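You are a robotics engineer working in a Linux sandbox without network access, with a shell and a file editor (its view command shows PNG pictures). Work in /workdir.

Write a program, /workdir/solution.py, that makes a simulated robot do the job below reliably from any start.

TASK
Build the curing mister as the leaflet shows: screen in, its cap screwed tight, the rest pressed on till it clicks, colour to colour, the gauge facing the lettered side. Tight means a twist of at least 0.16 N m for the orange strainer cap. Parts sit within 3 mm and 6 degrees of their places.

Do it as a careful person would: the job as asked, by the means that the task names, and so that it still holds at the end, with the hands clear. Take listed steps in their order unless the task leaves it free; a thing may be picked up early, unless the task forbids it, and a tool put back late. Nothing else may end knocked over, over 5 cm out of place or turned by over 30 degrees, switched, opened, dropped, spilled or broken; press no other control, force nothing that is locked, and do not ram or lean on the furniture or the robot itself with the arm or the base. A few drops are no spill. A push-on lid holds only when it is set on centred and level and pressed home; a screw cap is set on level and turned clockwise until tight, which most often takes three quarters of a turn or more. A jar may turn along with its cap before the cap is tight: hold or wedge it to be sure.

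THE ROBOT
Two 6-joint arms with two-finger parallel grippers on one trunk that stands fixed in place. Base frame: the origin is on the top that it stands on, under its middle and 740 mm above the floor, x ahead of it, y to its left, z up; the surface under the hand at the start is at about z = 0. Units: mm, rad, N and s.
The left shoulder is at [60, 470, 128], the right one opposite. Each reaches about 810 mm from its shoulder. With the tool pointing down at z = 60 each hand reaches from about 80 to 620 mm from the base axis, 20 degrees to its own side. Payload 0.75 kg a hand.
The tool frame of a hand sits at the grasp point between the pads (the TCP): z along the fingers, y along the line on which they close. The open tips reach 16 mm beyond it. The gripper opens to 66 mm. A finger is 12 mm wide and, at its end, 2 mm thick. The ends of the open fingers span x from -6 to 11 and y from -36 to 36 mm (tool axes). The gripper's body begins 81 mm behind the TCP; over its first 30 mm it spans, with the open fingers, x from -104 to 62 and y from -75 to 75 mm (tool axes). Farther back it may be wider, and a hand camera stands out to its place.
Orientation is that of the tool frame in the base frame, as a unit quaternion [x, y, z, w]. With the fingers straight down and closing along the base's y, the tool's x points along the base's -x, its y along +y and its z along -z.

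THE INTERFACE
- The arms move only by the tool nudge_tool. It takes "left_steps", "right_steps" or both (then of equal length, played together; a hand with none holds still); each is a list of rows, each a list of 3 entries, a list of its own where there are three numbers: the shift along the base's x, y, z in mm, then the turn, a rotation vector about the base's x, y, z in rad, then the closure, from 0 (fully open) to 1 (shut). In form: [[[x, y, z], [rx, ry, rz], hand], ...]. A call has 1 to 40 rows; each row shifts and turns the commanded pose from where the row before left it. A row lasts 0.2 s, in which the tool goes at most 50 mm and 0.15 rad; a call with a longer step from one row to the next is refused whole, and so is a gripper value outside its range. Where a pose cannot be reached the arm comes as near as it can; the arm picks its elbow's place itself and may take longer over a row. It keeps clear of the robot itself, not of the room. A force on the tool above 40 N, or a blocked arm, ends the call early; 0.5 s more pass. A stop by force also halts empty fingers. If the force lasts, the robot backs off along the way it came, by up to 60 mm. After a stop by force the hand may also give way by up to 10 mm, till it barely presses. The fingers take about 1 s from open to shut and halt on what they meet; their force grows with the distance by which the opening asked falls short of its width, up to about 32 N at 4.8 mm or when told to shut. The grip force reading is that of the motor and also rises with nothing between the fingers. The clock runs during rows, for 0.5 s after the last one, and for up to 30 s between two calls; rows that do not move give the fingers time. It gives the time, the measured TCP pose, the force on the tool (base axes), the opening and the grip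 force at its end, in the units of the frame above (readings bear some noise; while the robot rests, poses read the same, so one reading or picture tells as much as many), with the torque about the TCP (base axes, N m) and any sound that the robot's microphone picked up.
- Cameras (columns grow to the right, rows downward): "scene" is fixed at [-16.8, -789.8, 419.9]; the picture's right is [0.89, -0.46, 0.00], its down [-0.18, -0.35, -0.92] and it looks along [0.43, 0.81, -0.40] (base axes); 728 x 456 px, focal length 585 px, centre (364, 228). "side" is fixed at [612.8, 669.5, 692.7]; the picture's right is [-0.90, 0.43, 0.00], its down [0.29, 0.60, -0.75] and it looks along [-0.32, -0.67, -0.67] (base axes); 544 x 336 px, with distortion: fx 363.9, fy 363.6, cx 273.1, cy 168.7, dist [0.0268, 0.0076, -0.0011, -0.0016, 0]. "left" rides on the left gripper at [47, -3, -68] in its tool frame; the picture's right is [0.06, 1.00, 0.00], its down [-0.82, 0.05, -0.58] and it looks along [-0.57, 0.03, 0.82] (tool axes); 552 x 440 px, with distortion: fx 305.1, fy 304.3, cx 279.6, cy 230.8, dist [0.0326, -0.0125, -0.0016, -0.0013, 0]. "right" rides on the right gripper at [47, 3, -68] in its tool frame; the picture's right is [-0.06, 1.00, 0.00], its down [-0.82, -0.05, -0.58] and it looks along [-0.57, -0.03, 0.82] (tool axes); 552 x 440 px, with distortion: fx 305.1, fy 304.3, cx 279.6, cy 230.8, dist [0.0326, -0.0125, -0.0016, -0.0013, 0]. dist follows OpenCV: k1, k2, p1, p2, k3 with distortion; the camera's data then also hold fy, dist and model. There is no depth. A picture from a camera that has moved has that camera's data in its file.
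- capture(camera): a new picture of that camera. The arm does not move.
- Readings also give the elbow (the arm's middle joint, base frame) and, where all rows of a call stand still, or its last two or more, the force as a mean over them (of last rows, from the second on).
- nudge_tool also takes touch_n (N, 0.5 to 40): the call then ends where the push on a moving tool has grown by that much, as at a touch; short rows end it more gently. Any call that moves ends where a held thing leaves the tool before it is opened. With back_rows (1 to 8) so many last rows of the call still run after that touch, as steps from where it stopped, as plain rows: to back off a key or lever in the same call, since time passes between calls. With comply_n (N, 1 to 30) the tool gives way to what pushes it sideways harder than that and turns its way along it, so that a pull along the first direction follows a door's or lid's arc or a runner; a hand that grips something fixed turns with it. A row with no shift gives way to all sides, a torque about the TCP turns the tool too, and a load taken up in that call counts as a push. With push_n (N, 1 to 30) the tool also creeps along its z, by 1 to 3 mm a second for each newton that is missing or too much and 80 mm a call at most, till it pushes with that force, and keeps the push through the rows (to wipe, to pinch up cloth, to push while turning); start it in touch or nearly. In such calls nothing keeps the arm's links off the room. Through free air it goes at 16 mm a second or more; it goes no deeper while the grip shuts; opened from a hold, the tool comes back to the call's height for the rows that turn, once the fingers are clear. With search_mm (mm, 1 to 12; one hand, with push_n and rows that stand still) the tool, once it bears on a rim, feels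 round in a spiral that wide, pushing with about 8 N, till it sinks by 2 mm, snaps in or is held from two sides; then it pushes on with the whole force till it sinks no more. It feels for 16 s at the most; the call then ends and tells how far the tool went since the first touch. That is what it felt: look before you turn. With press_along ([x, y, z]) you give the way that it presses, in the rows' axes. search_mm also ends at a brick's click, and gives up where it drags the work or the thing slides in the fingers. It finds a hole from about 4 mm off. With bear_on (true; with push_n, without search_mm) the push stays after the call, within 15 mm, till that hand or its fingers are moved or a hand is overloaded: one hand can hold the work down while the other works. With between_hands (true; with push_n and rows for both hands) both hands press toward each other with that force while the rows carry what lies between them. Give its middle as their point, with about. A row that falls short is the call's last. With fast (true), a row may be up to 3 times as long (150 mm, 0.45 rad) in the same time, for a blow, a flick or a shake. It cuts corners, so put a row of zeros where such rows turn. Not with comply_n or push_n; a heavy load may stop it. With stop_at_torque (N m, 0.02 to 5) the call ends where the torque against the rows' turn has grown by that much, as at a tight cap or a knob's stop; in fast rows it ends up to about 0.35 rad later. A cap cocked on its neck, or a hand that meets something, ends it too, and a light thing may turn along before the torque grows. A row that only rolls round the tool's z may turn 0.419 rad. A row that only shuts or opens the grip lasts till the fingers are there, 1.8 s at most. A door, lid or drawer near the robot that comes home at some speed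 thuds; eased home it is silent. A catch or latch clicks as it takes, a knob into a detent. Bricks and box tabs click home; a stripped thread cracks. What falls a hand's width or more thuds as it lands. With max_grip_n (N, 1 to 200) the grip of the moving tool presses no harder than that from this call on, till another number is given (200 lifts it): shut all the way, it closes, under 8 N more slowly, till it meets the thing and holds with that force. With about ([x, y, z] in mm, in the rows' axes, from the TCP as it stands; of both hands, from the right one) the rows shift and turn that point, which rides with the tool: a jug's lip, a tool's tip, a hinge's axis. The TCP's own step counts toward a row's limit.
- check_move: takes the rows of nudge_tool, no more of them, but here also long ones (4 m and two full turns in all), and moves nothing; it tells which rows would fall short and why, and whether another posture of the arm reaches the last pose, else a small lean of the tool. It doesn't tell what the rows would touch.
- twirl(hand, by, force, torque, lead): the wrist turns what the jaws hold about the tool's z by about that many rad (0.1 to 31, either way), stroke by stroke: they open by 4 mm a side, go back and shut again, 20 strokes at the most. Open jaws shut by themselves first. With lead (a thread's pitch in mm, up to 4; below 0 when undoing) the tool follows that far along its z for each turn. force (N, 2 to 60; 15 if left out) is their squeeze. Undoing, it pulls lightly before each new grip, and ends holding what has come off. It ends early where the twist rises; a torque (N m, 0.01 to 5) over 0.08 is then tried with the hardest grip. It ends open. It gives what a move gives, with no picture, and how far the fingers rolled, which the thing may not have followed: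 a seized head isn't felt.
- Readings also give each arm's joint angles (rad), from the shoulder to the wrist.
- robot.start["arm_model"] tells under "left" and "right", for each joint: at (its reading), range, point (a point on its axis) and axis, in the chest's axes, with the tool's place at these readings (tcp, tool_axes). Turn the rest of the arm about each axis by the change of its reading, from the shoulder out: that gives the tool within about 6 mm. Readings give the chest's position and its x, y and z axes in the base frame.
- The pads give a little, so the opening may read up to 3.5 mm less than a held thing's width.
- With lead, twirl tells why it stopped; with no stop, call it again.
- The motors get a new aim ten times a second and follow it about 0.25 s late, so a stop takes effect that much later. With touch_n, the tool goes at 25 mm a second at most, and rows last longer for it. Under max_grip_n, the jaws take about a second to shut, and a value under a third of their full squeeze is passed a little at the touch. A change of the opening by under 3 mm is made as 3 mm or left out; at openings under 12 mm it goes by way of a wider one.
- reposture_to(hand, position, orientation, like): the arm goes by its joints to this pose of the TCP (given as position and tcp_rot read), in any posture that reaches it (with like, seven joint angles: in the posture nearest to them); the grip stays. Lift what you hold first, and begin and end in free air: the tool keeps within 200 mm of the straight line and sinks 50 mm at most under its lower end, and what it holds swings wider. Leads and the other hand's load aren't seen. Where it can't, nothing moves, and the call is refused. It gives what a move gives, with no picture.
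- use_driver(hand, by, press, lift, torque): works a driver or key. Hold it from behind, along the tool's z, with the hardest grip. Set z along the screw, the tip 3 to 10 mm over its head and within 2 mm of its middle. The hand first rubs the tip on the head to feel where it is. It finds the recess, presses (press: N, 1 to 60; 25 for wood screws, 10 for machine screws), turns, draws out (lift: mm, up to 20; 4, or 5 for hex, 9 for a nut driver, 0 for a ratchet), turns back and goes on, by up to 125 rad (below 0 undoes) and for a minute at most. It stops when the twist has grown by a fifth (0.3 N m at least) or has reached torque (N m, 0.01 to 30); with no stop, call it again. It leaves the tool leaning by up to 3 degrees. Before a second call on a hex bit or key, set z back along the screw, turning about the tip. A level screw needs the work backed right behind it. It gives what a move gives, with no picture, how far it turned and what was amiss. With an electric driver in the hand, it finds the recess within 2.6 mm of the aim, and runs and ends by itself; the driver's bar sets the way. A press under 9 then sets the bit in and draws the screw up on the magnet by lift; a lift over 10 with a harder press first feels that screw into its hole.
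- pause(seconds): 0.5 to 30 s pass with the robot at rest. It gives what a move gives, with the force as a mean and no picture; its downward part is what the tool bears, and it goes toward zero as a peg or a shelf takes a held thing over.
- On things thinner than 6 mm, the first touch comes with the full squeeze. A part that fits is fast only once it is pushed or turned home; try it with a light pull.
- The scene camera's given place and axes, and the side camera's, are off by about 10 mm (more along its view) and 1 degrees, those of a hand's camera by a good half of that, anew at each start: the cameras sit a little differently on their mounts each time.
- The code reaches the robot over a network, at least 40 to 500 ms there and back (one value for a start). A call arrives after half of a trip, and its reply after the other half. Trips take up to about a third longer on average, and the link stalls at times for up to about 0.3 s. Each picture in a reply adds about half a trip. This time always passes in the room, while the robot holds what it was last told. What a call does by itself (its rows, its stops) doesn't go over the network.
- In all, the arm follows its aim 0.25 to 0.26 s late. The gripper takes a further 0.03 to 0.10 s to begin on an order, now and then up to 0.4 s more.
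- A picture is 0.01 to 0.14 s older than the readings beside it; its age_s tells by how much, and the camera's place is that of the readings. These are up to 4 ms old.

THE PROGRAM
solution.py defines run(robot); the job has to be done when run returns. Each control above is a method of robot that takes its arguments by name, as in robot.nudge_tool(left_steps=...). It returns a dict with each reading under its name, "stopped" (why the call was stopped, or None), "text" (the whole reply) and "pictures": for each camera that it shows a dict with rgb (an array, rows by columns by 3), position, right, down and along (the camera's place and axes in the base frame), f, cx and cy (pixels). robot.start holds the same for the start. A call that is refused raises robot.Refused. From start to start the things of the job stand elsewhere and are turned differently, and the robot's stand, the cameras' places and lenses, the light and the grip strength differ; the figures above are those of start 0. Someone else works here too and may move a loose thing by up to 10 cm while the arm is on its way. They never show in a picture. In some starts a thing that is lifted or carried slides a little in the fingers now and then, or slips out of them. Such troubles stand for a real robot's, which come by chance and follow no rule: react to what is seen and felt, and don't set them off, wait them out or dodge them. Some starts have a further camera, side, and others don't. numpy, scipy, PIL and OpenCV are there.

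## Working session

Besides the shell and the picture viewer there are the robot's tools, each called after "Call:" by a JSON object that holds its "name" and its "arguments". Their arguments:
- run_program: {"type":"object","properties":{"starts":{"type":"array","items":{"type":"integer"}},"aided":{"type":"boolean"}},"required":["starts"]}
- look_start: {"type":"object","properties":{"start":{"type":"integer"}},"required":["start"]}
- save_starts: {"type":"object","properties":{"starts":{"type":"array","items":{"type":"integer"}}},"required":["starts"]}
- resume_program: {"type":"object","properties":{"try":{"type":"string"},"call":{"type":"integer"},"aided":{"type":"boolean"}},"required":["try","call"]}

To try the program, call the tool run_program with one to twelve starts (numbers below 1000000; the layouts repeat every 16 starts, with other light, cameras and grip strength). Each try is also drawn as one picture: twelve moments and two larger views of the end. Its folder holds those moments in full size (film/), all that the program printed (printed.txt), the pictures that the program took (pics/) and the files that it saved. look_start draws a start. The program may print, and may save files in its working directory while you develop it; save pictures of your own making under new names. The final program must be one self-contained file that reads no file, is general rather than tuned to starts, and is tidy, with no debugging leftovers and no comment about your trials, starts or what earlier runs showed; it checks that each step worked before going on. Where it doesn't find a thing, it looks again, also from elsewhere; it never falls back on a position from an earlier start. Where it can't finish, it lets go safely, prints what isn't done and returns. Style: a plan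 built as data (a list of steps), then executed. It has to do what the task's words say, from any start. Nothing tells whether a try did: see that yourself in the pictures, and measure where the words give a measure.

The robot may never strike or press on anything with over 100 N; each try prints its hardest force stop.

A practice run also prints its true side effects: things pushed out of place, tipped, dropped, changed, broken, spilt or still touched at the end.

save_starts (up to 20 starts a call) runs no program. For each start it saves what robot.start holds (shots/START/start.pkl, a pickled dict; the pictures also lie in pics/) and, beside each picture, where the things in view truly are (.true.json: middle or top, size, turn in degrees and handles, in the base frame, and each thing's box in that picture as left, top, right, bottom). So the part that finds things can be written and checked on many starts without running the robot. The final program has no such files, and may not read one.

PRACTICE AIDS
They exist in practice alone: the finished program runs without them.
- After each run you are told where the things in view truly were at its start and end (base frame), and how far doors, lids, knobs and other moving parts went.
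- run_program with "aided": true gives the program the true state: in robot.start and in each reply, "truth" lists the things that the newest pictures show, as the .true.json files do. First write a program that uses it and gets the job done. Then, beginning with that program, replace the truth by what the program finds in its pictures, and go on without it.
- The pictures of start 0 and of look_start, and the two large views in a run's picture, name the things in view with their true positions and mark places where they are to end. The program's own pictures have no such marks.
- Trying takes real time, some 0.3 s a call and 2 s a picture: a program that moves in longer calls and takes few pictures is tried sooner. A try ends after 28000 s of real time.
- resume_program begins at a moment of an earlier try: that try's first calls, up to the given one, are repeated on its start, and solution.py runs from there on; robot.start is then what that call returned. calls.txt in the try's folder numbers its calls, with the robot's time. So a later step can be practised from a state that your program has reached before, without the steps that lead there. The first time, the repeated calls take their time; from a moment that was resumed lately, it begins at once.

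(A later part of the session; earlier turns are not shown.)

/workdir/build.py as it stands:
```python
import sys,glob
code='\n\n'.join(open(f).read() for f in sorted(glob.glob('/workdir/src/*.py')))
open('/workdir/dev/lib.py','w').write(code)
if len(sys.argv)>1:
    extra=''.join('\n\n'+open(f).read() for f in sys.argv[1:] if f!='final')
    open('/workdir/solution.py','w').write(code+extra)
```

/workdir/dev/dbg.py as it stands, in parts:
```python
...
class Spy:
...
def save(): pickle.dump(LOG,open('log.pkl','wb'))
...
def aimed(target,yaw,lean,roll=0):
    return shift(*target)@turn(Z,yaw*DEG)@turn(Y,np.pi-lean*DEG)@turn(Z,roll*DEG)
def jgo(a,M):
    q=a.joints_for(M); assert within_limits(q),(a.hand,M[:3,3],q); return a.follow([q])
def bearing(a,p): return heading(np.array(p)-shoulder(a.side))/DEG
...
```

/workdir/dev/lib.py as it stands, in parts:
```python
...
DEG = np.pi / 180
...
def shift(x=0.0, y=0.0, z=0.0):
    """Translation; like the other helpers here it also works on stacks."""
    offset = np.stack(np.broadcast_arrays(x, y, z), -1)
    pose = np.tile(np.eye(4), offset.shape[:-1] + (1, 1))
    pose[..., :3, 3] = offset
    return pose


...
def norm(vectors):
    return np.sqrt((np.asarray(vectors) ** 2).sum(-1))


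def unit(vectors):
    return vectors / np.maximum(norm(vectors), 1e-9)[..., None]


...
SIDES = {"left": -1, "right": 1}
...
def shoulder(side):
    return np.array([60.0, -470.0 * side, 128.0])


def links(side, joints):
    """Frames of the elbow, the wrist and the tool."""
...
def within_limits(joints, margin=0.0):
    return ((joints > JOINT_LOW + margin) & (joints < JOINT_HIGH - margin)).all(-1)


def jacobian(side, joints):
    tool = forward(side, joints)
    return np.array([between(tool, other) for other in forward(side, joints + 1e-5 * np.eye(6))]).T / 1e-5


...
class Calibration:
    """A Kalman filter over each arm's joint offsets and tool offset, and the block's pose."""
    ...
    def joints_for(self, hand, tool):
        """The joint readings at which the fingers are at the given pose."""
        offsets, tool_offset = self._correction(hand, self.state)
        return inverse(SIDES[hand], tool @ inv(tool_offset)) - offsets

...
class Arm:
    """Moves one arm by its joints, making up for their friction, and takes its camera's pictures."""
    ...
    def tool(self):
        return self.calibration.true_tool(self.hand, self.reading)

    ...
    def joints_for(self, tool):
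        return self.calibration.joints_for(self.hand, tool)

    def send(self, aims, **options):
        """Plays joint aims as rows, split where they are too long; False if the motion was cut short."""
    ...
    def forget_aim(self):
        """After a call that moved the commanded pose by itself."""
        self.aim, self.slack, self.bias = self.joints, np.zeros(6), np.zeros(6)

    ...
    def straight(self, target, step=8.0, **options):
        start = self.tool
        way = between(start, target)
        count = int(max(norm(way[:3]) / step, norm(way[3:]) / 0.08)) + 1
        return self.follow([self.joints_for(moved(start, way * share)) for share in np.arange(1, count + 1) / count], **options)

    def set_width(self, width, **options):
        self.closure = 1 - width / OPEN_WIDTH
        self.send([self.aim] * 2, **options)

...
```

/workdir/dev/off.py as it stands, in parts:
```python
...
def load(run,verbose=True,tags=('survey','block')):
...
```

```bash
cd /workdir; cat tools/crops.py tools/logview.py dev/off.py; python3 -c "
import pickle
for s in (10,13):
    L=pickle.load(open(f'runs/009_start{s}/log.pkl','rb'))
    T={}
    for e in L:
        for t in e['truth'] or []: T[t['name']]=t
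    print(s,len(L),T['green tap knob'])
    for k,t in T.items():
        if s==13: print(k,t['size'],t.get('tilt'),t['centre'],[a for a in t if a not in('name','size','tilt','centre','yaw','box','foot_top_z')])
"
```

```text
import sys,pickle,cv2,numpy as np
# crops.py out cols half scale run:idx ...
out,cols,half,scale=sys.argv[1],int(sys.argv[2]),int(sys.argv[3]),float(sys.argv[4])
C={};ims=[]
for a in sys.argv[5:]:
    r,i=a.split(':')
    if r not in C: C[r]=pickle.load(open(f'runs/{r}/log.pkl','rb'))
    im=C[r][int(i)]['pic']['rgb'][231-half:231+half,280-half:280+half][::-1,::-1,::-1].copy()
    im=cv2.resize(im,None,fx=scale,fy=scale,interpolation=cv2.INTER_CUBIC)
    cv2.putText(im,a[4:],(5,18),0,0.5,(0,255,255),1,cv2.LINE_AA); ims.append(im)
while len(ims)%cols: ims.append(ims[0]*0)
cv2.imwrite(out,np.vstack([np.hstack(ims[i:i+cols]) for i in range(0,len(ims),cols)]))
import sys,pickle,cv2,numpy as np
# logview.py log out cols scale idx...
L=pickle.load(open(sys.argv[1],'rb')); out,cols,scale=sys.argv[2],int(sys.argv[3]),float(sys.argv[4])
if len(sys.argv)==5:
    for i,e in enumerate(L): print(i,e['cam'],e['tag'],end=' | ')
    sys.exit()
ims=[]
for a in sys.argv[5:]:
    i=int(a); im=L[i]['pic']['rgb'][::-1,::-1,::-1].copy()
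    im=cv2.resize(im,None,fx=scale,fy=scale,interpolation=cv2.INTER_CUBIC if scale>1 else cv2.INTER_AREA)
    cv2.putText(im,'%d %s'%(i,L[i]['tag']),(5,18),0,0.55,(0,255,255),1,cv2.LINE_AA); ims.append(im)
h=max(i.shape[0] for i in ims);w=max(i.shape[1] for i in ims)
rows=(len(ims)+cols-1)//cols
M=np.zeros((rows*h,cols*w,3),np.uint8)
for k,i in enumerate(ims): M[k//cols*h:k//cols*h+i.shape[0],k%cols*w:k%cols*w+i.shape[1]]=i
cv2.imwrite(out,M)
import sys,pickle,glob,time; sys.path[:0]=['/workdir/dev','/workdir/tools']
from lib import *
np.set_printoptions(linewidth=200,suppress=True,precision=2)
def tcp(r,h): return frame(Rotation.from_quat(r[h+'_tcp_rot']).as_matrix(),r[h+'_position'])
def overlay(v,scene,scale=1,col=(255,0,255)):
    im=cv2.resize(v.rgb[...,::-1].clip(0,255).astype(np.uint8),None,fx=scale,fy=scale,interpolation=cv2.INTER_CUBIC)
    sc=[(s,inv(v.camera)@p) for s,p in scene]
    for k in range(len(sc)):
        P=visible_edges(v,[sc[k]]+sc[:k]+sc[k+1:]+v.blockers)[0]
        for u in v.pixels(apply(sc[k][1],P)): cv2.circle(im,tuple(np.round((u+.5)*scale-.5).astype(int)),0,col,-1)
    return im
def sheet(ims,cols,out='/workdir/view/m.png'):
    ims=list(ims); h=max(i.shape[0] for i in ims); w=max(i.shape[1] for i in ims)
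    M=np.zeros((-(-len(ims)//cols)*h,cols*w,3),np.uint8)
    for k,i in enumerate(ims): M[k//cols*h:k//cols*h+i.shape[0],k%cols*w:k%cols*w+i.shape[1]]=i
    cv2.imwrite(out,M)
def label(im,s): im=np.ascontiguousarray(im); cv2.putText(im,s,(4,14),0,.45,(0,255,255),1,cv2.LINE_AA); return im
def load(run,verbose=True,tags=('survey','block')):
    L=[e for e in pickle.load(open(f'/workdir/runs/{run}/log.pkl','rb')) if e['tag'] in tags]
    V=[View(e['pic']) for e in L]; mount={}; cal=Calibration()
    for h in SIDES:
        k=[i for i,e in enumerate(L) if e['cam']==h]; nom=inv(tcp(L[k[0]]['r'],h))@V[k[0]].reported
        mount[h]=fit_mount([V[i] for i in k[:2]],[L[i]['r'][h+'_width'] for i in k[:2]],nom)
        for i in k: v=V[i]; v.hand=h; v.reading=v.reported@inv(nom); v.blockers=finger_scene(inv(mount[h]),L[i]['r'][h+'_width'])
    def upd():
        for v in V: v.tool=cal.true_tool(v.hand,v.reading); v.camera=v.tool@mount[v.hand]
    upd(); first=True; seen=set()
    for e,v in zip(L,V):
        if e['tag']!='block': continue
        t=time.time()
        f=search_block(v) if v.hand not in seen else fit_edges(BLOCK,cal.block,[v],stiffness((15,15,15,4,4,4)),reaches=(12,8,5,3,2,2))
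        if f.support<.6: f=search_block(v)
        if first: cal.restart_block(f.pose); first=False
        ok=f.support>.6 and cal.observe(v.hand,v.reading,v.tool,f); upd()
        if ok: seen.add(v.hand)
        v.block=inv(v.camera)@cal.block
        if verbose: print('  ',v.hand,'sup %.2f n %d'%(f.support,f.count),ok,'chi %.1f'%getattr(cal,'surprise',-1),'%.2fs'%(time.time()-t))
    return L,V,cal
if __name__=='__main__':
    ims=[]
    for run in sorted(glob.glob('/workdir/runs/008*')):
        run=run.split('/')[-1]; L,V,cal=load(run,len(sys.argv)>1); t=[x for e in L for x in e['truth'] if x['name']=='mister block'][0]
        print(run,cal.block[:3,3]-t['centre'],(wrap(heading(cal.block[:,0])-t['yaw']*DEG)/DEG).round(2),'L',cal.state[:6]/DEG,cal.state[6:9],'R',cal.state[12:18]/DEG,cal.state[18:21])
        ims.append(label(cv2.resize(overlay(V[4],[(BLOCK,cal.block)]),None,fx=.8,fy=.8,interpolation=cv2.INTER_AREA),run))
    sheet(ims,4)
10 37 {'name': 'green tap knob', 'centre': [417.0, -110.0, 54.0], 'size': [29.0, 29.0, 27.0], 'yaw': -139.0, 'tilt': 0, 'foot_top_z': [40.0, 67.0]}
13 37 {'name': 'green tap knob', 'centre': [463.0, -69.0, 55.0], 'size': [29.0, 29.0, 27.0], 'yaw': 78.0, 'tilt': 0, 'foot_top_z': [41.0, 68.0]}
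mister block [300.0, 110.0, 47.0] 0 [363.0, 6.0, 36.0] []
strainer screen [23.0, 23.0, 42.0] 0 [356.0, 431.0, 33.0] []
red riser [21.0, 21.0, 78.0] 80 [531.0, -247.0, 16.0] []
red nozzle [19.0, 19.0, 28.0] 90 [326.0, -336.0, 21.0] []
red tap knob [29.0, 29.0, 27.0] 94 [293.0, -68.0, 26.0] []
yellow riser [21.0, 21.0, 103.0] 0 [413.0, -315.0, 64.0] []
yellow nozzle [19.0, 19.0, 28.0] 90 [498.0, -355.0, 21.0] []
yellow tap knob [29.0, 29.0, 27.0] 94 [427.0, -34.0, 51.0] []
green riser [21.0, 21.0, 128.0] 0 [413.0, -245.0, 76.0] []
green nozzle [19.0, 19.0, 28.0] 90 [335.0, -297.0, 21.0] []
green tap knob [29.0, 29.0, 27.0] 0 [463.0, -69.0, 55.0] []
pressure gauge [40.0, 21.0, 60.0] 91 [434.0, 342.0, 22.0] []
blue hose tail [21.0, 21.0, 46.0] 97 [496.0, 339.0, 22.0] []
black drain cap [19.0, 19.0, 20.0] 0 [284.0, 359.0, 22.0] []
orange strainer cap [42.0, 42.0, 42.0] 0 [208.0, 315.0, 33.0] []
mister ware board [840.0, 330.0, 24.0] 0 [353.0, 50.0, 12.0] []Traceback (most recent call last):
  File "<string>", line 10, in <module>
    if s==13: print(k,t['size'],t.get('tilt'),t['centre'],[a for a in t if a not in('name','size','tilt','centre','yaw','box','foot_top_z')])
                      ~^^^^^^^^
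KeyError: 'size'
```

```bash
cd /workdir; python3 tools/crops.py view/m.png 6 60 2.4 006_start3:0 006_start3:1 006_start3:2 006_start3:3 006_start11:12 006_start11:14 006_start11:0 006_start11:1 006_start11:2 006_start11:3 006_start11:4 006_start11:5 006_start9:6 006_start9:7 006_start9:8 006_start9:9 006_start9:10 006_start11:23
```

```text
(no output)
```

View /workdir/view/m.png

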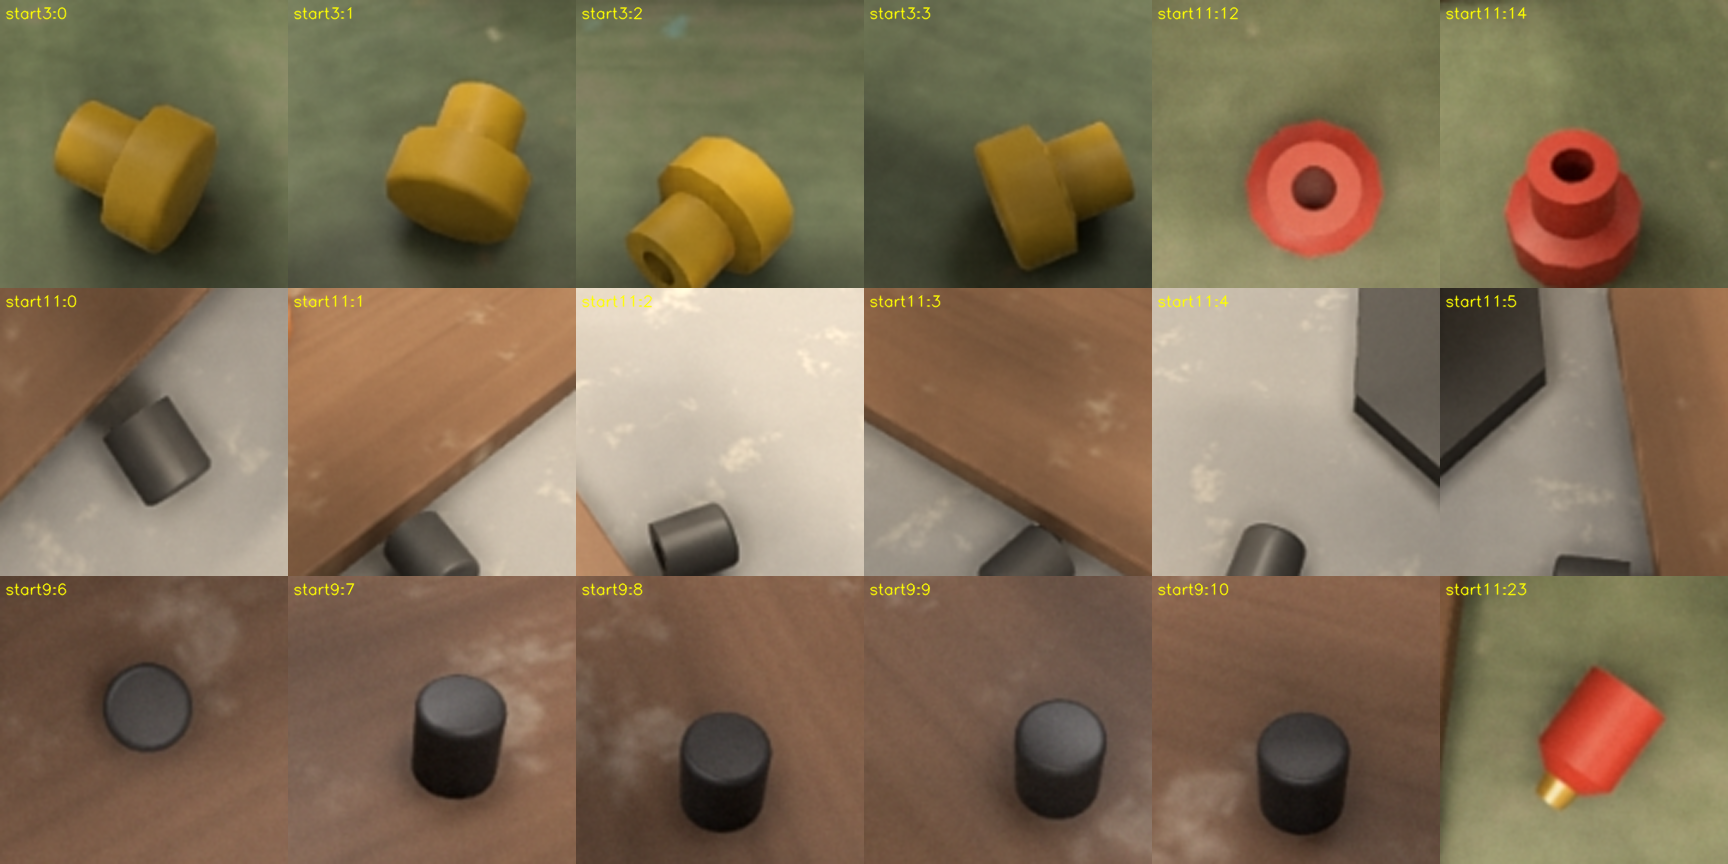

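```bash
cd /workdir; python3 tools/crops.py view/m.png 6 90 1.7 006_start3:5 006_start3:7 006_start3:9 006_start3:11 006_start3:12 006_start3:13 006_start3:14 006_start3:15 006_start3:17 006_start11:6 006_start11:7 006_start11:8 006_start9:0 006_start9:1 006_start9:2 006_start9:3 006_start9:12 006_start9:13
```

```text
(no output)
```

View /workdir/view/m.png

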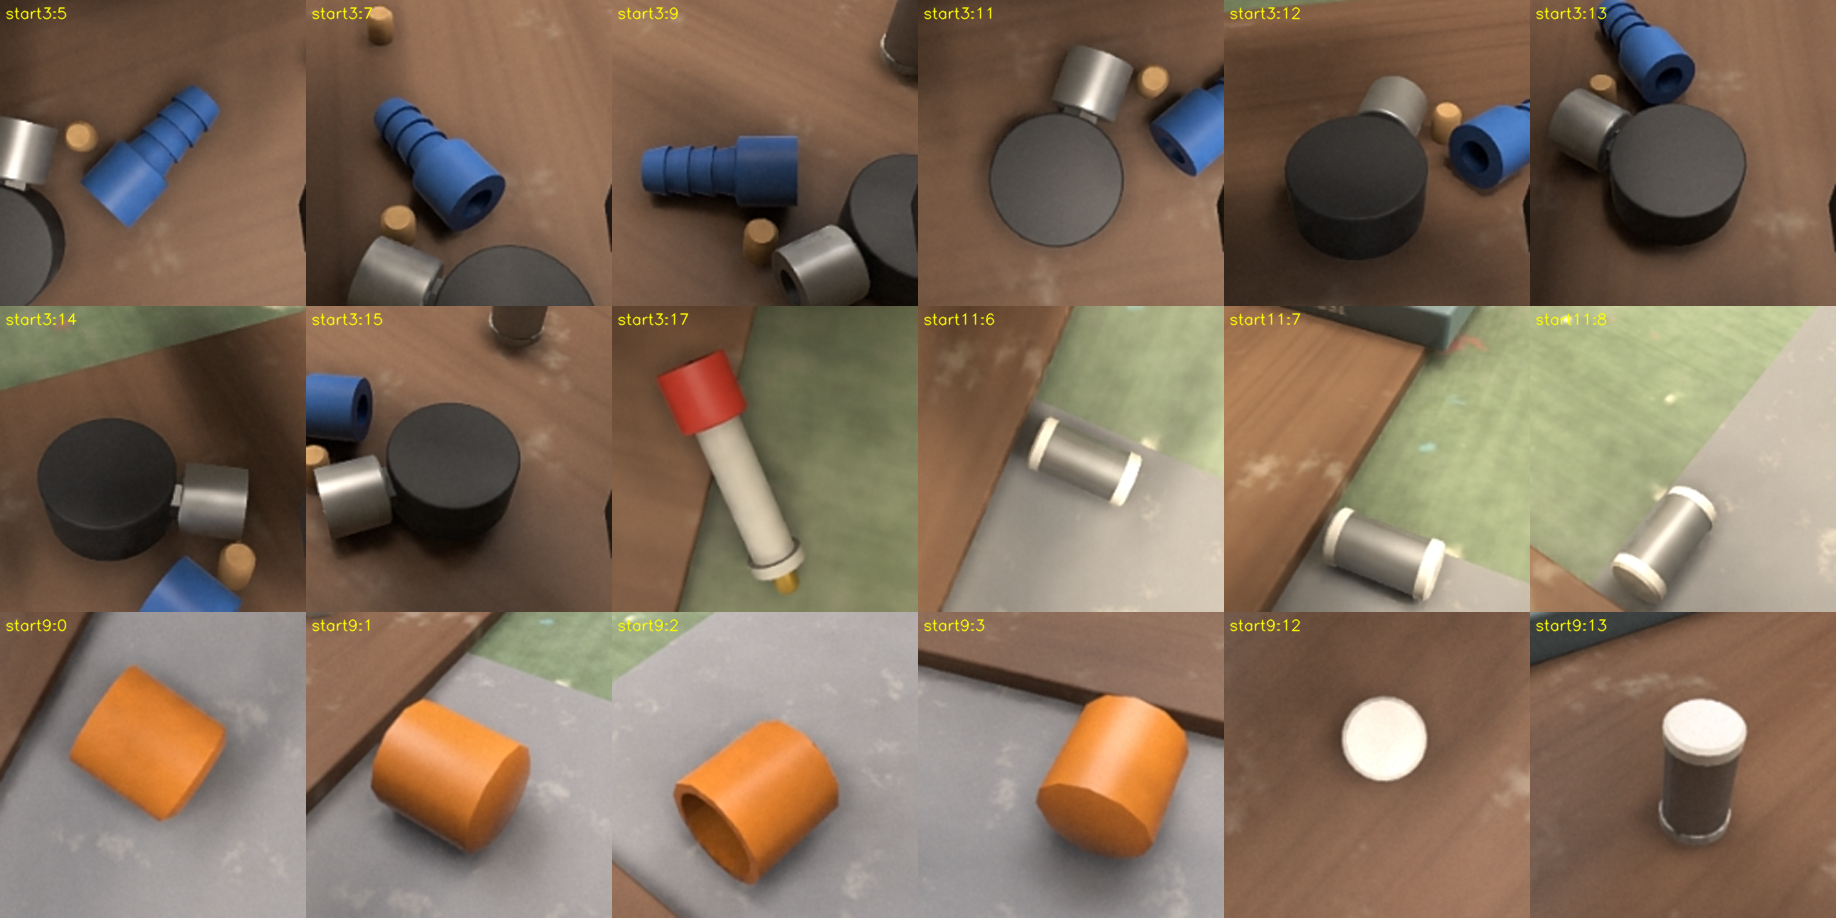

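```bash
cd /workdir; cat > dev/exp6.py <<'EOF'
def body(robot):
    cal=Calibration(); arms={h:Arm(robot,h,cal) for h in SIDES}; R=[]; rng=np.random.default_rng(3)
    for h,a in arms.items(): jgo(a,aimed((250,-400*a.side,280),0,0))
    def rec(a,tag):
        r=a.reply; R.append(dict(h=a.hand,tag=tag,aim=a.aim.copy(),q=a.joints,F=r[a.hand+'_contact_force'],Fm=r.get(a.hand+'_mean force'),T=r[a.hand+'_torque'],st=r['stopped'],t=r['time']))
    T=[t for t in robot.truth.values() if 'size' in t and 'board' not in t['name']]
    for h,a in arms.items():
        for k,(d,z,lean) in enumerate(((230,230,0),(400,230,0),(540,230,20),(700,230,50),(380,200,-15))):
            b=25*a.side; p=shoulder(a.side)[:2]+d*np.array([np.cos(b*DEG),np.sin(b*DEG)])
            if d>600: b=60*a.side; p=shoulder(a.side)[:2]+d*np.array([np.cos(b*DEG),np.sin(b*DEG)])
            q0=a.joints_for(aimed((*p,z),b,lean))
            if not within_limits(q0): print('skip',k); continue
            a.send([q0]*2)
            for i in range(10):
                s=rng.choice([-1,1],6); a.send([a.aim+s*np.array([1.2,3.5,1.8,1.5,1.5,1.5])*DEG-(a.aim-q0)*.25]*3); rec(a,'free%d'%k)
        jgo(a,aimed((250,-400*a.side,280),0,0)); a.set_width(0)
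        for k,(dd,lean) in enumerate(((470,10),(540,40))):
            G=np.array([(x,y) for x in range(140,470,10) for y in range(-250,350,10)],float); G=G[abs(norm(G-shoulder(a.side)[:2])-dd)<25]
            def clr(p,u):
                return np.min([norm(p-u*s-np.array(t['centre'][:2]))-max(t['size'])/2 for t in T for s in (0,40,80)],0)
            c=clr(G,unit(G-shoulder(a.side)[:2])); p=G[c.argmax()]; print(h,p,c.max())
            if c.max()<30: continue
            M=aimed((*p,60),bearing(a,(*p,0)),lean)@shift(z=-17); jgo(a,shift(z=140)@M); a.straight(M,20)
            for i in range(30):
                z=a.tool[2,3]; a.straight(shift(z=-6)@a.tool,3); rec(a,'down%d'%k)
                if z-a.tool[2,3]<1.5 and z<50: break
            base=a.aim.copy(); KP=np.array([60,200,150,20,37,20])*1.3
            for F in (3,6,9,12,15,18):
                J=jacobian(a.side,a.joints); a.send([base+J.T@np.array([0,0,-F/1000,0,0,0])/KP]*4); rec(a,'push%d'%k)
            top=a.aim.copy()
            for j in (0,1,2,3,4):
                for s in (1,-1):
                    a.send([top+np.eye(6)[j]*s*np.array([1.5,1,1,2.5,1.5,0])*DEG]*4); rec(a,'pert%d'%k)
            a.send([base]*2); a.forget_aim(); a.straight(shift(z=200)@a.tool,30)
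        jgo(a,aimed((250,-400*a.side,280),0,0))
    pickle.dump(R,open('sid.pkl','wb'))
EOF
python3 build.py dev/dbg.py dev/exp6.py
```

```text
(no output)
```

Call:
{"name": "run_program", "arguments": {"starts": [13,10,4], "aided": true}}

```text
start 13: the program crashed; ended at 0 s after 0 calls; force stops 0; side effects: none; picture: runs/010_start13/film.png
truly, at the start (base frame, mm): mister block middle [360.0, 7.0, 36.0], turned -22.0 degrees; strainer screen middle [356.0, 431.0, 33.0], turned 161.0 degrees; red riser middle [531.0, -247.0, 16.0], turned 83.0 degrees; red nozzle middle [326.0, -336.0, 21.0], turned -48.0 degrees; red tap knob middle [164.0, -260.0, 14.0], turned 25.0 degrees; yellow riser middle [413.0, -315.0, 64.0], turned -90.0 degrees; yellow nozzle middle [497.0, -355.0, 21.0], turned -103.0 degrees; yellow tap knob middle [229.0, -167.0, 26.0], turned 44.0 degrees; green riser middle [413.0, -245.0, 76.0], turned -90.0 degrees; green nozzle middle [335.0, -297.0, 21.0], turned -121.0 degrees; green tap knob middle [257.0, -318.0, 26.0], turned 69.0 degrees; pressure gauge middle [434.0, 342.0, 22.0], turned -179.0 degrees; blue hose tail middle [496.0, 339.0, 22.0], turned -133.0 degrees; black drain cap middle [284.0, 359.0, 22.0], turned 127.0 degrees; orange strainer cap middle [208.0, 315.0, 33.0], turned -119.0 degrees; mister ware board middle [353.0, 50.0, 12.0], turned -90.0 degrees
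truly, at the end (base frame, mm): mister block middle [360.0, 7.0, 36.0], turned -22.0 degrees; strainer screen middle [356.0, 431.0, 33.0], turned 161.0 degrees; red riser middle [531.0, -247.0, 16.0], turned 83.0 degrees; red nozzle middle [326.0, -336.0, 21.0], turned -48.0 degrees; red tap knob middle [164.0, -260.0, 14.0], turned 25.0 degrees; yellow riser middle [413.0, -315.0, 64.0], turned -90.0 degrees; yellow nozzle middle [497.0, -355.0, 21.0], turned -103.0 degrees; yellow tap knob middle [229.0, -167.0, 26.0], turned 44.0 degrees; green riser middle [413.0, -245.0, 76.0], turned -90.0 degrees; green nozzle middle [335.0, -297.0, 21.0], turned -121.0 degrees; green tap knob middle [257.0, -318.0, 26.0], turned 69.0 degrees; pressure gauge middle [434.0, 342.0, 22.0], turned -179.0 degrees; blue hose tail middle [496.0, 339.0, 22.0], turned -133.0 degrees; black drain cap middle [284.0, 359.0, 22.0], turned 127.0 degrees; orange strainer cap middle [208.0, 315.0, 33.0], turned -119.0 degrees; mister ware board middle [353.0, 50.0, 12.0], turned -90.0 degrees
Traceback (most recent call last):
KeyError: 'run'

start 10: the program crashed; ended at 0 s after 0 calls; force stops 0; side effects: none; picture: runs/010_start10/film.png
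truly, at the start (base frame, mm): mister block middle [432.0, 14.0, 36.0], turned -83.0 degrees; strainer screen middle [252.0, 222.0, 33.0], turned 162.0 degrees; red riser middle [397.0, -380.0, 17.0], turned -153.0 degrees; red nozzle middle [480.0, -261.0, 21.0], turned -88.0 degrees; red tap knob middle [240.0, -265.0, 26.0], turned -35.0 degrees; yellow riser middle [413.0, -315.0, 64.0], turned -90.0 degrees; yellow nozzle middle [354.0, -363.0, 21.0], turned -55.0 degrees; yellow tap knob middle [165.0, -120.0, 14.0], turned 87.0 degrees; green riser middle [413.0, -245.0, 76.0], turned -90.0 degrees; green nozzle middle [477.0, -319.0, 21.0], turned -155.0 degrees; green tap knob middle [159.0, -230.0, 14.0], turned -117.0 degrees; pressure gauge middle [374.0, 345.0, 22.0], turned -5.0 degrees; blue hose tail middle [497.0, 296.0, 22.0], turned -37.0 degrees; black drain cap middle [190.0, 300.0, 22.0], turned 65.0 degrees; orange strainer cap middle [269.0, 291.0, 33.0], turned 30.0 degrees; mister ware board middle [353.0, 50.0, 12.0], turned -90.0 degrees
truly, at the end (base frame, mm): mister block middle [432.0, 14.0, 36.0], turned -83.0 degrees; strainer screen middle [252.0, 222.0, 33.0], turned 162.0 degrees; red riser middle [397.0, -380.0, 17.0], turned -153.0 degrees; red nozzle middle [480.0, -261.0, 21.0], turned -88.0 degrees; red tap knob middle [240.0, -265.0, 26.0], turned -35.0 degrees; yellow riser middle [413.0, -315.0, 64.0], turned -90.0 degrees; yellow nozzle middle [354.0, -363.0, 21.0], turned -55.0 degrees; yellow tap knob middle [165.0, -120.0, 14.0], turned 87.0 degrees; green riser middle [413.0, -245.0, 76.0], turned -90.0 degrees; green nozzle middle [477.0, -319.0, 21.0], turned -155.0 degrees; green tap knob middle [159.0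, -230.0, 14.0], turned -117.0 degrees; pressure gauge middle [374.0, 345.0, 22.0], turned -5.0 degrees; blue hose tail middle [497.0, 296.0, 22.0], turned -37.0 degrees; black drain cap middle [190.0, 300.0, 22.0], turned 65.0 degrees; orange strainer cap middle [269.0, 291.0, 33.0], turned 30.0 degrees; mister ware board middle [353.0, 50.0, 12.0], turned -90.0 degrees
Traceback (most recent call last):
KeyError: 'run'

start 4: the program crashed; ended at 0 s after 0 calls; force stops 0; side effects: none; picture: runs/010_start4/film.png
truly, at the start (base frame, mm): mister block middle [376.0, 28.0, 36.0], turned 89.0 degrees; strainer screen middle [156.0, 221.0, 11.0], turned -88.0 degrees; red riser middle [380.0, -358.0, 22.0], turned -84.0 degrees; red nozzle middle [552.0, -239.0, 10.0], turned 71.0 degrees; red tap knob middle [249.0, -260.0, 26.0], turned -150.0 degrees; yellow riser middle [413.0, -315.0, 64.0], turned -90.0 degrees; yellow nozzle middle [469.0, -447.0, 10.0], turned -95.0 degrees; yellow tap knob middle [244.0, -118.0, 26.0], turned -162.0 degrees; green riser middle [413.0, -245.0, 76.0], turned -90.0 degrees; green nozzle middle [360.0, -210.0, 21.0], turned -115.0 degrees; green tap knob middle [314.0, -291.0, 26.0], turned -58.0 degrees; pressure gauge middle [443.0, 363.0, 22.0], turned 124.0 degrees; blue hose tail middle [363.0, 320.0, 22.0], turned -138.0 degrees; black drain cap middle [233.0, 263.0, 22.0], turned -2.0 degrees; orange strainer cap middle [245.0, 421.0, 33.0], turned 82.0 degrees; mister ware board middle [353.0, 50.0, 12.0], turned -90.0 degrees
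truly, at the end (base frame, mm): mister block middle [376.0, 28.0, 36.0], turned 89.0 degrees; strainer screen middle [156.0, 221.0, 11.0], turned -88.0 degrees; red riser middle [380.0, -358.0, 22.0], turned -84.0 degrees; red nozzle middle [552.0, -239.0, 10.0], turned 71.0 degrees; red tap knob middle [249.0, -260.0, 26.0], turned -150.0 degrees; yellow riser middle [413.0, -315.0, 64.0], turned -90.0 degrees; yellow nozzle middle [469.0, -447.0, 10.0], turned -95.0 degrees; yellow tap knob middle [244.0, -118.0, 26.0], turned -162.0 degrees; green riser middle [413.0, -245.0, 76.0], turned -90.0 degrees; green nozzle middle [360.0, -210.0, 21.0], turned -115.0 degrees; green tap knob middle [314.0, -291.0, 26.0], turned -58.0 degrees; pressure gauge middle [443.0, 363.0, 22.0], turned 124.0 degrees; blue hose tail middle [363.0, 320.0, 22.0], turned -138.0 degrees; black drain cap middle [233.0, 263.0, 22.0], turned -2.0 degrees; orange strainer cap middle [245.0, 421.0, 33.0], turned 82.0 degrees; mister ware board middle [353.0, 50.0, 12.0], turned -90.0 degrees
Traceback (most recent call last):
KeyError: 'run'
```

```bash
cd /workdir; cat >> dev/dbg.py <<'EOF'
def run(robot):
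    robot=Spy(robot)
    try: body(robot)
    finally: save()
EOF
python3 build.py dev/dbg.py dev/exp6.py; python3 -c "import solution; print(solution.run)"
```

```text
<function run at 0x7fcd60095d00>
```

Call:
{"name": "run_program", "arguments": {"starts": [13,10,4], "aided": true}}

```text
start 13: the program ran to its end; ended at 401 s after 239 calls; force stops 11, the hardest at 47 N; side effects: none; picture: runs/011_start13/film.png
truly, at the start (base frame, mm): mister block middle [360.0, 7.0, 36.0], turned -22.0 degrees; strainer screen middle [356.0, 431.0, 33.0], turned 161.0 degrees; red riser middle [531.0, -247.0, 16.0], turned 83.0 degrees; red nozzle middle [326.0, -336.0, 21.0], turned -48.0 degrees; red tap knob middle [164.0, -260.0, 14.0], turned 25.0 degrees; yellow riser middle [413.0, -315.0, 64.0], turned -90.0 degrees; yellow nozzle middle [497.0, -355.0, 21.0], turned -103.0 degrees; yellow tap knob middle [229.0, -167.0, 26.0], turned 44.0 degrees; green riser middle [413.0, -245.0, 76.0], turned -90.0 degrees; green nozzle middle [335.0, -297.0, 21.0], turned -121.0 degrees; green tap knob middle [257.0, -318.0, 26.0], turned 69.0 degrees; pressure gauge middle [434.0, 342.0, 22.0], turned -179.0 degrees; blue hose tail middle [496.0, 339.0, 22.0], turned -133.0 degrees; black drain cap middle [284.0, 359.0, 22.0], turned 127.0 degrees; orange strainer cap middle [208.0, 315.0, 33.0], turned -119.0 degrees; mister ware board middle [353.0, 50.0, 12.0], turned -90.0 degrees
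truly, at the end (base frame, mm): mister block middle [360.0, 7.0, 36.0], turned -22.0 degrees; strainer screen middle [356.0, 431.0, 33.0], turned 161.0 degrees; red riser middle [531.0, -247.0, 16.0], turned 83.0 degrees; red nozzle middle [326.0, -336.0, 21.0], turned -48.0 degrees; red tap knob middle [164.0, -260.0, 14.0], turned 25.0 degrees; yellow riser middle [413.0, -315.0, 64.0], turned -90.0 degrees; yellow nozzle middle [497.0, -355.0, 21.0], turned -103.0 degrees; yellow tap knob middle [229.0, -167.0, 26.0], turned 44.0 degrees; green riser middle [413.0, -245.0, 76.0], turned -90.0 degrees; green nozzle middle [335.0, -297.0, 21.0], turned -121.0 degrees; green tap knob middle [257.0, -318.0, 26.0], turned 69.0 degrees; pressure gauge middle [434.0, 342.0, 22.0], turned -179.0 degrees; blue hose tail middle [496.0, 339.0, 22.0], turned -133.0 degrees; black drain cap middle [284.0, 359.0, 22.0], turned 127.0 degrees; orange strainer cap middle [208.0, 315.0, 33.0], turned -119.0 degrees; yellow cloth middle [119.0, 672.0, 21.0], its own corners [[70.0, 698.0, 1.0], [133.0, 585.0, 3.0], [111.0, 724.0, 53.0], [172.0, 772.0, 1.0]], 18% lying open
left [430. 220.] 74.20749318432692
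left [140. -80.] 80.68337535927498
right [140. -30.] 73.08966807093509
right [140.  80.] 78.2173448253809

start 10: the program crashed; ended at 395 s after 238 calls; force stops 4, the hardest at 40 N; side effects: none; picture: runs/011_start10/film.png
truly, at the start (base frame, mm): mister block middle [432.0, 14.0, 36.0], turned -83.0 degrees; strainer screen middle [252.0, 222.0, 33.0], turned 162.0 degrees; red riser middle [397.0, -380.0, 17.0], turned -153.0 degrees; red nozzle middle [480.0, -261.0, 21.0], turned -88.0 degrees; red tap knob middle [240.0, -265.0, 26.0], turned -35.0 degrees; yellow riser middle [413.0, -315.0, 64.0], turned -90.0 degrees; yellow nozzle middle [354.0, -363.0, 21.0], turned -55.0 degrees; yellow tap knob middle [165.0, -120.0, 14.0], turned 87.0 degrees; green riser middle [413.0, -245.0, 76.0], turned -90.0 degrees; green nozzle middle [477.0, -319.0, 21.0], turned -155.0 degrees; green tap knob middle [159.0, -230.0, 14.0], turned -117.0 degrees; pressure gauge middle [374.0, 345.0, 22.0], turned -5.0 degrees; blue hose tail middle [497.0, 296.0, 22.0], turned -37.0 degrees; black drain cap middle [190.0, 300.0, 22.0], turned 65.0 degrees; orange strainer cap middle [269.0, 291.0, 33.0], turned 30.0 degrees; mister ware board middle [353.0, 50.0, 12.0], turned -90.0 degrees
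truly, at the end (base frame, mm): mister block middle [432.0, 14.0, 36.0], turned -83.0 degrees; strainer screen middle [252.0, 222.0, 33.0], turned 162.0 degrees; red riser middle [397.0, -380.0, 17.0], turned -153.0 degrees; red nozzle middle [480.0, -261.0, 22.0], turned -88.0 degrees; red tap knob middle [240.0, -265.0, 26.0], turned -35.0 degrees; yellow riser middle [413.0, -315.0, 64.0], turned -90.0 degrees; yellow nozzle middle [354.0, -362.0, 22.0], turned -55.0 degrees; yellow tap knob middle [165.0, -120.0, 14.0], turned 87.0 degrees; green riser middle [413.0, -245.0, 76.0], turned -90.0 degrees; green nozzle middle [477.0, -318.0, 21.0], turned -155.0 degrees; green tap knob middle [159.0, -230.0, 14.0], turned -117.0 degrees; pressure gauge middle [374.0, 345.0, 22.0], turned -5.0 degrees; blue hose tail middle [497.0, 296.0, 22.0], turned -37.0 degrees; black drain cap middle [190.0, 300.0, 22.0], turned 65.0 degrees; orange strainer cap middle [269.0, 291.0, 33.0], turned 30.0 degrees; mister ware board middle [353.0, 50.0, 12.0], turned -90.0 degrees
left [140.  30.] 137.5690632574555
left [200. -30.] 82.06603957913983
right [140.  10.] 49.262075981831394
right [140.  80.] 111.72992246591961
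Traceback (most recent call last):
  File "solution.py", line 952, in run
    try: body(robot)
         ~~~~^^^^^^^
  File "solution.py", line 990, in body
    jgo(a,aimed((250,-400*a.side,280),0,0))
    ~~~^^^^^^^^^^^^^^^^^^^^^^^^^^^^^^^^^^^^
  File "solution.py", line 914, in jgo
    q=a.joints_for(M); assert within_limits(q),(a.hand,M[:3,3],q); return a.follow([q])
                                                                          ~~~~~~~~^^^^^
  File "solution.py", line 865, in follow
    done = self.send(aims + aims[-1:], **options)
  File "solution.py", line 846, in send
    self.reply = self.robot.nudge_tool(**{self.hand + "_steps": rows[first:first + 40]}, **options)
                 ~~~~~~~~~~~~~~~~~~~~~^^^^^^^^^^^^^^^^^^^^^^^^^^^^^^^^^^^^^^^^^^^^^^^^^^^^^^^^^^^^^
  File "solution.py", line 904, in f
    r=getattr(s.r,n)(**k); s.n+=1; s.note(r)
Refused: row 2 steps farther than a row can; nothing moved

start 4: the program ran to its end; ended at 425 s after 241 calls; force stops 7, the hardest at 48 N; side effects: none; picture: runs/011_start4/film.png
truly, at the start (base frame, mm): mister block middle [376.0, 28.0, 36.0], turned 89.0 degrees; strainer screen middle [156.0, 221.0, 11.0], turned -88.0 degrees; red riser middle [380.0, -358.0, 22.0], turned -84.0 degrees; red nozzle middle [552.0, -239.0, 10.0], turned 71.0 degrees; red tap knob middle [249.0, -260.0, 26.0], turned -150.0 degrees; yellow riser middle [413.0, -315.0, 64.0], turned -90.0 degrees; yellow nozzle middle [469.0, -447.0, 10.0], turned -95.0 degrees; yellow tap knob middle [244.0, -118.0, 26.0], turned -162.0 degrees; green riser middle [413.0, -245.0, 76.0], turned -90.0 degrees; green nozzle middle [360.0, -210.0, 21.0], turned -115.0 degrees; green tap knob middle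 [314.0, -291.0, 26.0], turned -58.0 degrees; pressure gauge middle [443.0, 363.0, 22.0], turned 124.0 degrees; blue hose tail middle [363.0, 320.0, 22.0], turned -138.0 degrees; black drain cap middle [233.0, 263.0, 22.0], turned -2.0 degrees; orange strainer cap middle [245.0, 421.0, 33.0], turned 82.0 degrees; mister ware board middle [353.0, 50.0, 12.0], turned -90.0 degrees
truly, at the end (base frame, mm): mister block middle [376.0, 28.0, 36.0], turned 89.0 degrees; strainer screen middle [156.0, 221.0, 11.0], turned -88.0 degrees; red riser middle [380.0, -358.0, 22.0], turned -84.0 degrees; red nozzle middle [552.0, -239.0, 10.0], turned 71.0 degrees; red tap knob middle [249.0, -260.0, 26.0], turned -150.0 degrees; yellow riser middle [413.0, -315.0, 64.0], turned -90.0 degrees; yellow nozzle middle [469.0, -447.0, 10.0], turned -95.0 degrees; yellow tap knob middle [244.0, -118.0, 26.0], turned -162.0 degrees; green riser middle [413.0, -245.0, 76.0], turned -90.0 degrees; green nozzle middle [360.0, -210.0, 21.0], turned -115.0 degrees; green tap knob middle [314.0, -291.0, 26.0], turned -58.0 degrees; pressure gauge middle [443.0, 363.0, 22.0], turned 124.0 degrees; blue hose tail middle [363.0, 320.0, 22.0], turned -138.0 degrees; black drain cap middle [233.0, 263.0, 22.0], turned -2.0 degrees; orange strainer cap middle [245.0, 421.0, 33.0], turned 82.0 degrees; yellow cloth middle [119.0, 672.0, 21.0], its own corners [[70.0, 698.0, 1.0], [133.0, 585.0, 3.0], [111.0, 724.0, 53.0], [172.0, 772.0, 1.0]], 18% lying open
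left [140. -10.] 89.0397456491284
left [140. -70.] 98.44107380429148
right [140. -30.] 93.02263269086689
right [140.  80.] 91.66091947189145
```

```bash
cd /workdir; cat > dev/sid2.py <<'EOF'
from off import *
for s in (13,4):
    R=pickle.load(open(f'/workdir/runs/011_start{s}/sid.pkl','rb'))
    for h in SIDES:
        for k in range(5):
            E=[e for e in R if e['h']==h and e['tag']=='free%d'%k]
            if not E: continue
            q=np.array([e['q'] for e in E]); lag=np.array([e['aim']-e['q'] for e in E])[1:]/DEG; sg=np.sign(np.diff(q,axis=0))
            tau=np.array([jacobian(SIDES[h],e['q']).T@np.r_[np.array(e['F'])/1000,e['T']] for e in E])[1:]
            f=[];b=[];sd=[];tf=[];tb=[]
            for j in range(6):
                A=np.c_[sg[:,j],np.ones(len(sg))]; x=np.linalg.lstsq(A,lag[:,j],rcond=None)[0]; f.append(x[0]); b.append(x[1]); sd.append((lag[:,j]-A@x).std())
                x=np.linalg.lstsq(A,tau[:,j],rcond=None)[0]; tf.append(x[0]); tb.append(x[1])
            el,wr,tl=links(SIDES[h],q.mean(0)); r=norm(wr[:2,3]-shoulder(SIDES[h])[:2])
            print(s,h[0],k,'r%3d'%r,'f',np.array(f),'b',np.array(b),'sd',np.array(sd),'tf',np.array(tf))
EOF
cd dev; python3 sid2.py; cd ..; python3 - <<'EOF'
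import json,glob,collections
C=collections.defaultdict(list)
for f in glob.glob('/workdir/shots/*/pics/*.true.json'):
    d=json.load(open(f)); d=d if isinstance(d,list) else d.get('things',d)
    for t in d: C[t['name']].append(t.get('centre') or t.get('middle'))
for k,v in C.items():
    if not any(w in k for w in('riser','nozzle','knob','cap','gauge','hose','screen')): print(k,len(v),v[0],v[-1])
EOF
```

```text
13 l 0 r229 f [0.2  0.89 0.43 0.16 0.2  0.05] b [ 1.28  0.08  1.48 -1.32 -1.71  1.38] sd [0.14 0.15 0.17 0.22 0.21 0.17] tf [-0.16 -0.86 -2.26 -0.02 -0.83 -0.02]
13 l 1 r401 f [0.11 1.13 0.18 0.04 0.19 0.06] b [ 0.73 -0.47  0.77 -1.24 -1.24  0.68] sd [0.19 0.22 0.25 0.18 0.18 0.18] tf [-0.26 -1.39 -2.33  0.03 -0.71 -0.04]
13 l 2 r482 f [0.19 1.37 0.14 0.2  0.19 0.22] b [ 0.67 -0.68  0.28 -1.49 -0.81  1.01] sd [0.15 0.34 0.55 0.12 0.29 0.21] tf [-0.4  -1.92 -3.2  -0.12  0.92 -0.02]
13 l 3 r566 f [ 0.2   0.79 -0.49  0.2  -0.09 -0.09] b [ 0.27 -0.88  0.92 -1.04 -0.98  0.94] sd [0.25 1.13 1.13 1.11 0.78 0.86] tf [-0.28  0.63 -0.89 -0.01 -0.27 -0.03]
13 l 4 r441 f [ 0.21  1.4  -0.17  0.08  0.26  0.04] b [ 0.14  0.4   1.85 -0.01 -1.98  0.13] sd [0.08 0.4  0.61 0.09 0.32 0.19] tf [-0.22 -1.24 -2.52 -0.16  0.34 -0.02]
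13 r 0 r243 f [ 0.05  0.73  0.32  0.12  0.19 -0.18] b [ 1.08  0.22 -0.44 -0.43 -0.02  1.34] sd [0.41 0.21 0.24 0.06 0.14 0.31] tf [-0.27  0.04 -3.08 -0.07 -0.72 -0.04]
13 r 1 r425 f [ 0.11  0.96  0.3   0.2  -0.22  0.09] b [ 0.48 -0.31 -1.1  -0.55  0.22  0.78] sd [0.09 0.12 0.19 0.12 0.11 0.16] tf [-0.34 -1.45 -2.66 -0.09 -0.71 -0.03]
13 r 2 r462 f [0.2  1.17 0.55 0.08 0.29 0.11] b [ 0.55 -0.83 -0.77 -0.72  0.4   0.81] sd [0.03 0.16 0.4  0.15 0.33 0.08] tf [-0.32  0.46 -4.43 -0.09  2.27 -0.02]
13 r 3 r568 f [ 0.15  0.9  -0.11  0.13 -0.05  0.09] b [ 0.22 -0.16 -3.04 -0.91  1.64  0.98] sd [0.14 0.54 1.05 0.24 0.57 0.23] tf [-0.39 -1.04 -1.23 -0.06 -0.22 -0.02]
13 r 4 r434 f [0.3  1.02 0.18 0.11 0.22 0.11] b [ 0.19 -0.23 -1.14 -0.38  0.66  0.33] sd [0.13 0.25 0.34 0.13 0.22 0.27] tf [-0.32 -0.29 -3.39 -0.11  0.25 -0.02]
4 l 0 r229 f [0.23 0.83 0.53 0.1  0.17 0.3 ] b [ 1.3  -0.04  1.31 -1.04 -1.38  1.44] sd [0.27 0.15 0.18 0.15 0.11 0.32] tf [-0.29 -0.95 -2.52  0.06 -0.63 -0.02]
4 l 1 r402 f [0.19 1.18 0.18 0.08 0.26 0.33] b [ 0.56 -0.65  1.12 -0.97 -1.47  0.5 ] sd [0.17 0.13 0.33 0.11 0.32 0.17] tf [-0.17 -1.51 -2.29 -0.   -0.74 -0.02]
4 l 2 r482 f [0.17 1.49 0.08 0.05 0.26 0.03] b [ 0.43 -0.65  0.11 -1.08 -0.57  0.65] sd [0.12 0.31 0.65 0.13 0.25 0.13] tf [-0.4  -1.85 -3.03 -0.08  1.11 -0.  ]
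4 l 3 r565 f [ 0.17  1.43 -0.47  0.14 -0.76  0.18] b [ 0.23 -1.97  1.81 -0.98 -1.13  0.86] sd [0.17 1.87 2.44 0.85 0.86 0.66] tf [-0.42 -2.35 -1.42 -0.02  0.29 -0.05]
4 l 4 r448 f [0.24 1.2  0.25 0.19 0.19 0.15] b [ 0.24 -1.15  1.45  0.21 -0.86  0.26] sd [0.1  0.21 0.26 0.07 0.16 0.1 ] tf [-0.33 -1.22 -2.82 -0.09  0.26 -0.04]
4 r 0 r245 f [0.13 0.63 0.27 0.08 0.19 0.09] b [ 0.17 -0.01  0.37 -0.51 -0.83 -0.03] sd [0.22 0.23 0.15 0.11 0.15 0.33] tf [-0.29  0.06 -3.25 -0.11 -0.63 -0.02]
4 r 1 r427 f [0.12 0.85 0.54 0.07 0.37 0.16] b [ 0.   -0.73  0.4  -0.5  -0.37 -0.19] sd [0.17 0.16 0.34 0.12 0.31 0.22] tf [-0.29 -1.29 -2.53 -0.13 -0.69 -0.02]
4 r 2 r462 f [ 0.2   1.25  0.69  0.16  0.45 -0.01] b [ 0.13 -0.98  0.42 -0.55 -0.9  -0.02] sd [0.07 0.32 0.53 0.16 0.28 0.07] tf [-0.44  0.88 -5.19 -0.04  2.51 -0.03]
4 r 3 r569 f [0.2  1.54 0.01 0.21 0.11 0.13] b [ 0.02 -1.11 -0.66 -0.86 -0.    0.46] sd [0.19 0.2  0.5  0.29 0.26 0.31] tf [-0.61 -2.65 -2.61 -0.11  0.17 -0.01]
4 r 4 r437 f [0.23 0.95 0.42 0.15 0.22 0.07] b [ 0.2  -0.81  0.34 -0.44 -0.55 -0.04] sd [0.13 0.23 0.28 0.04 0.22 0.16] tf [-0.2  -0.45 -3.09 -0.14  0.17 -0.03]
mister block 64 [323.0, 78.0, 36.0] [356.0, 97.0, 36.0]
mister ware board 64 [353.0, 50.0, 12.0] [353.0, 50.0, 12.0]
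```

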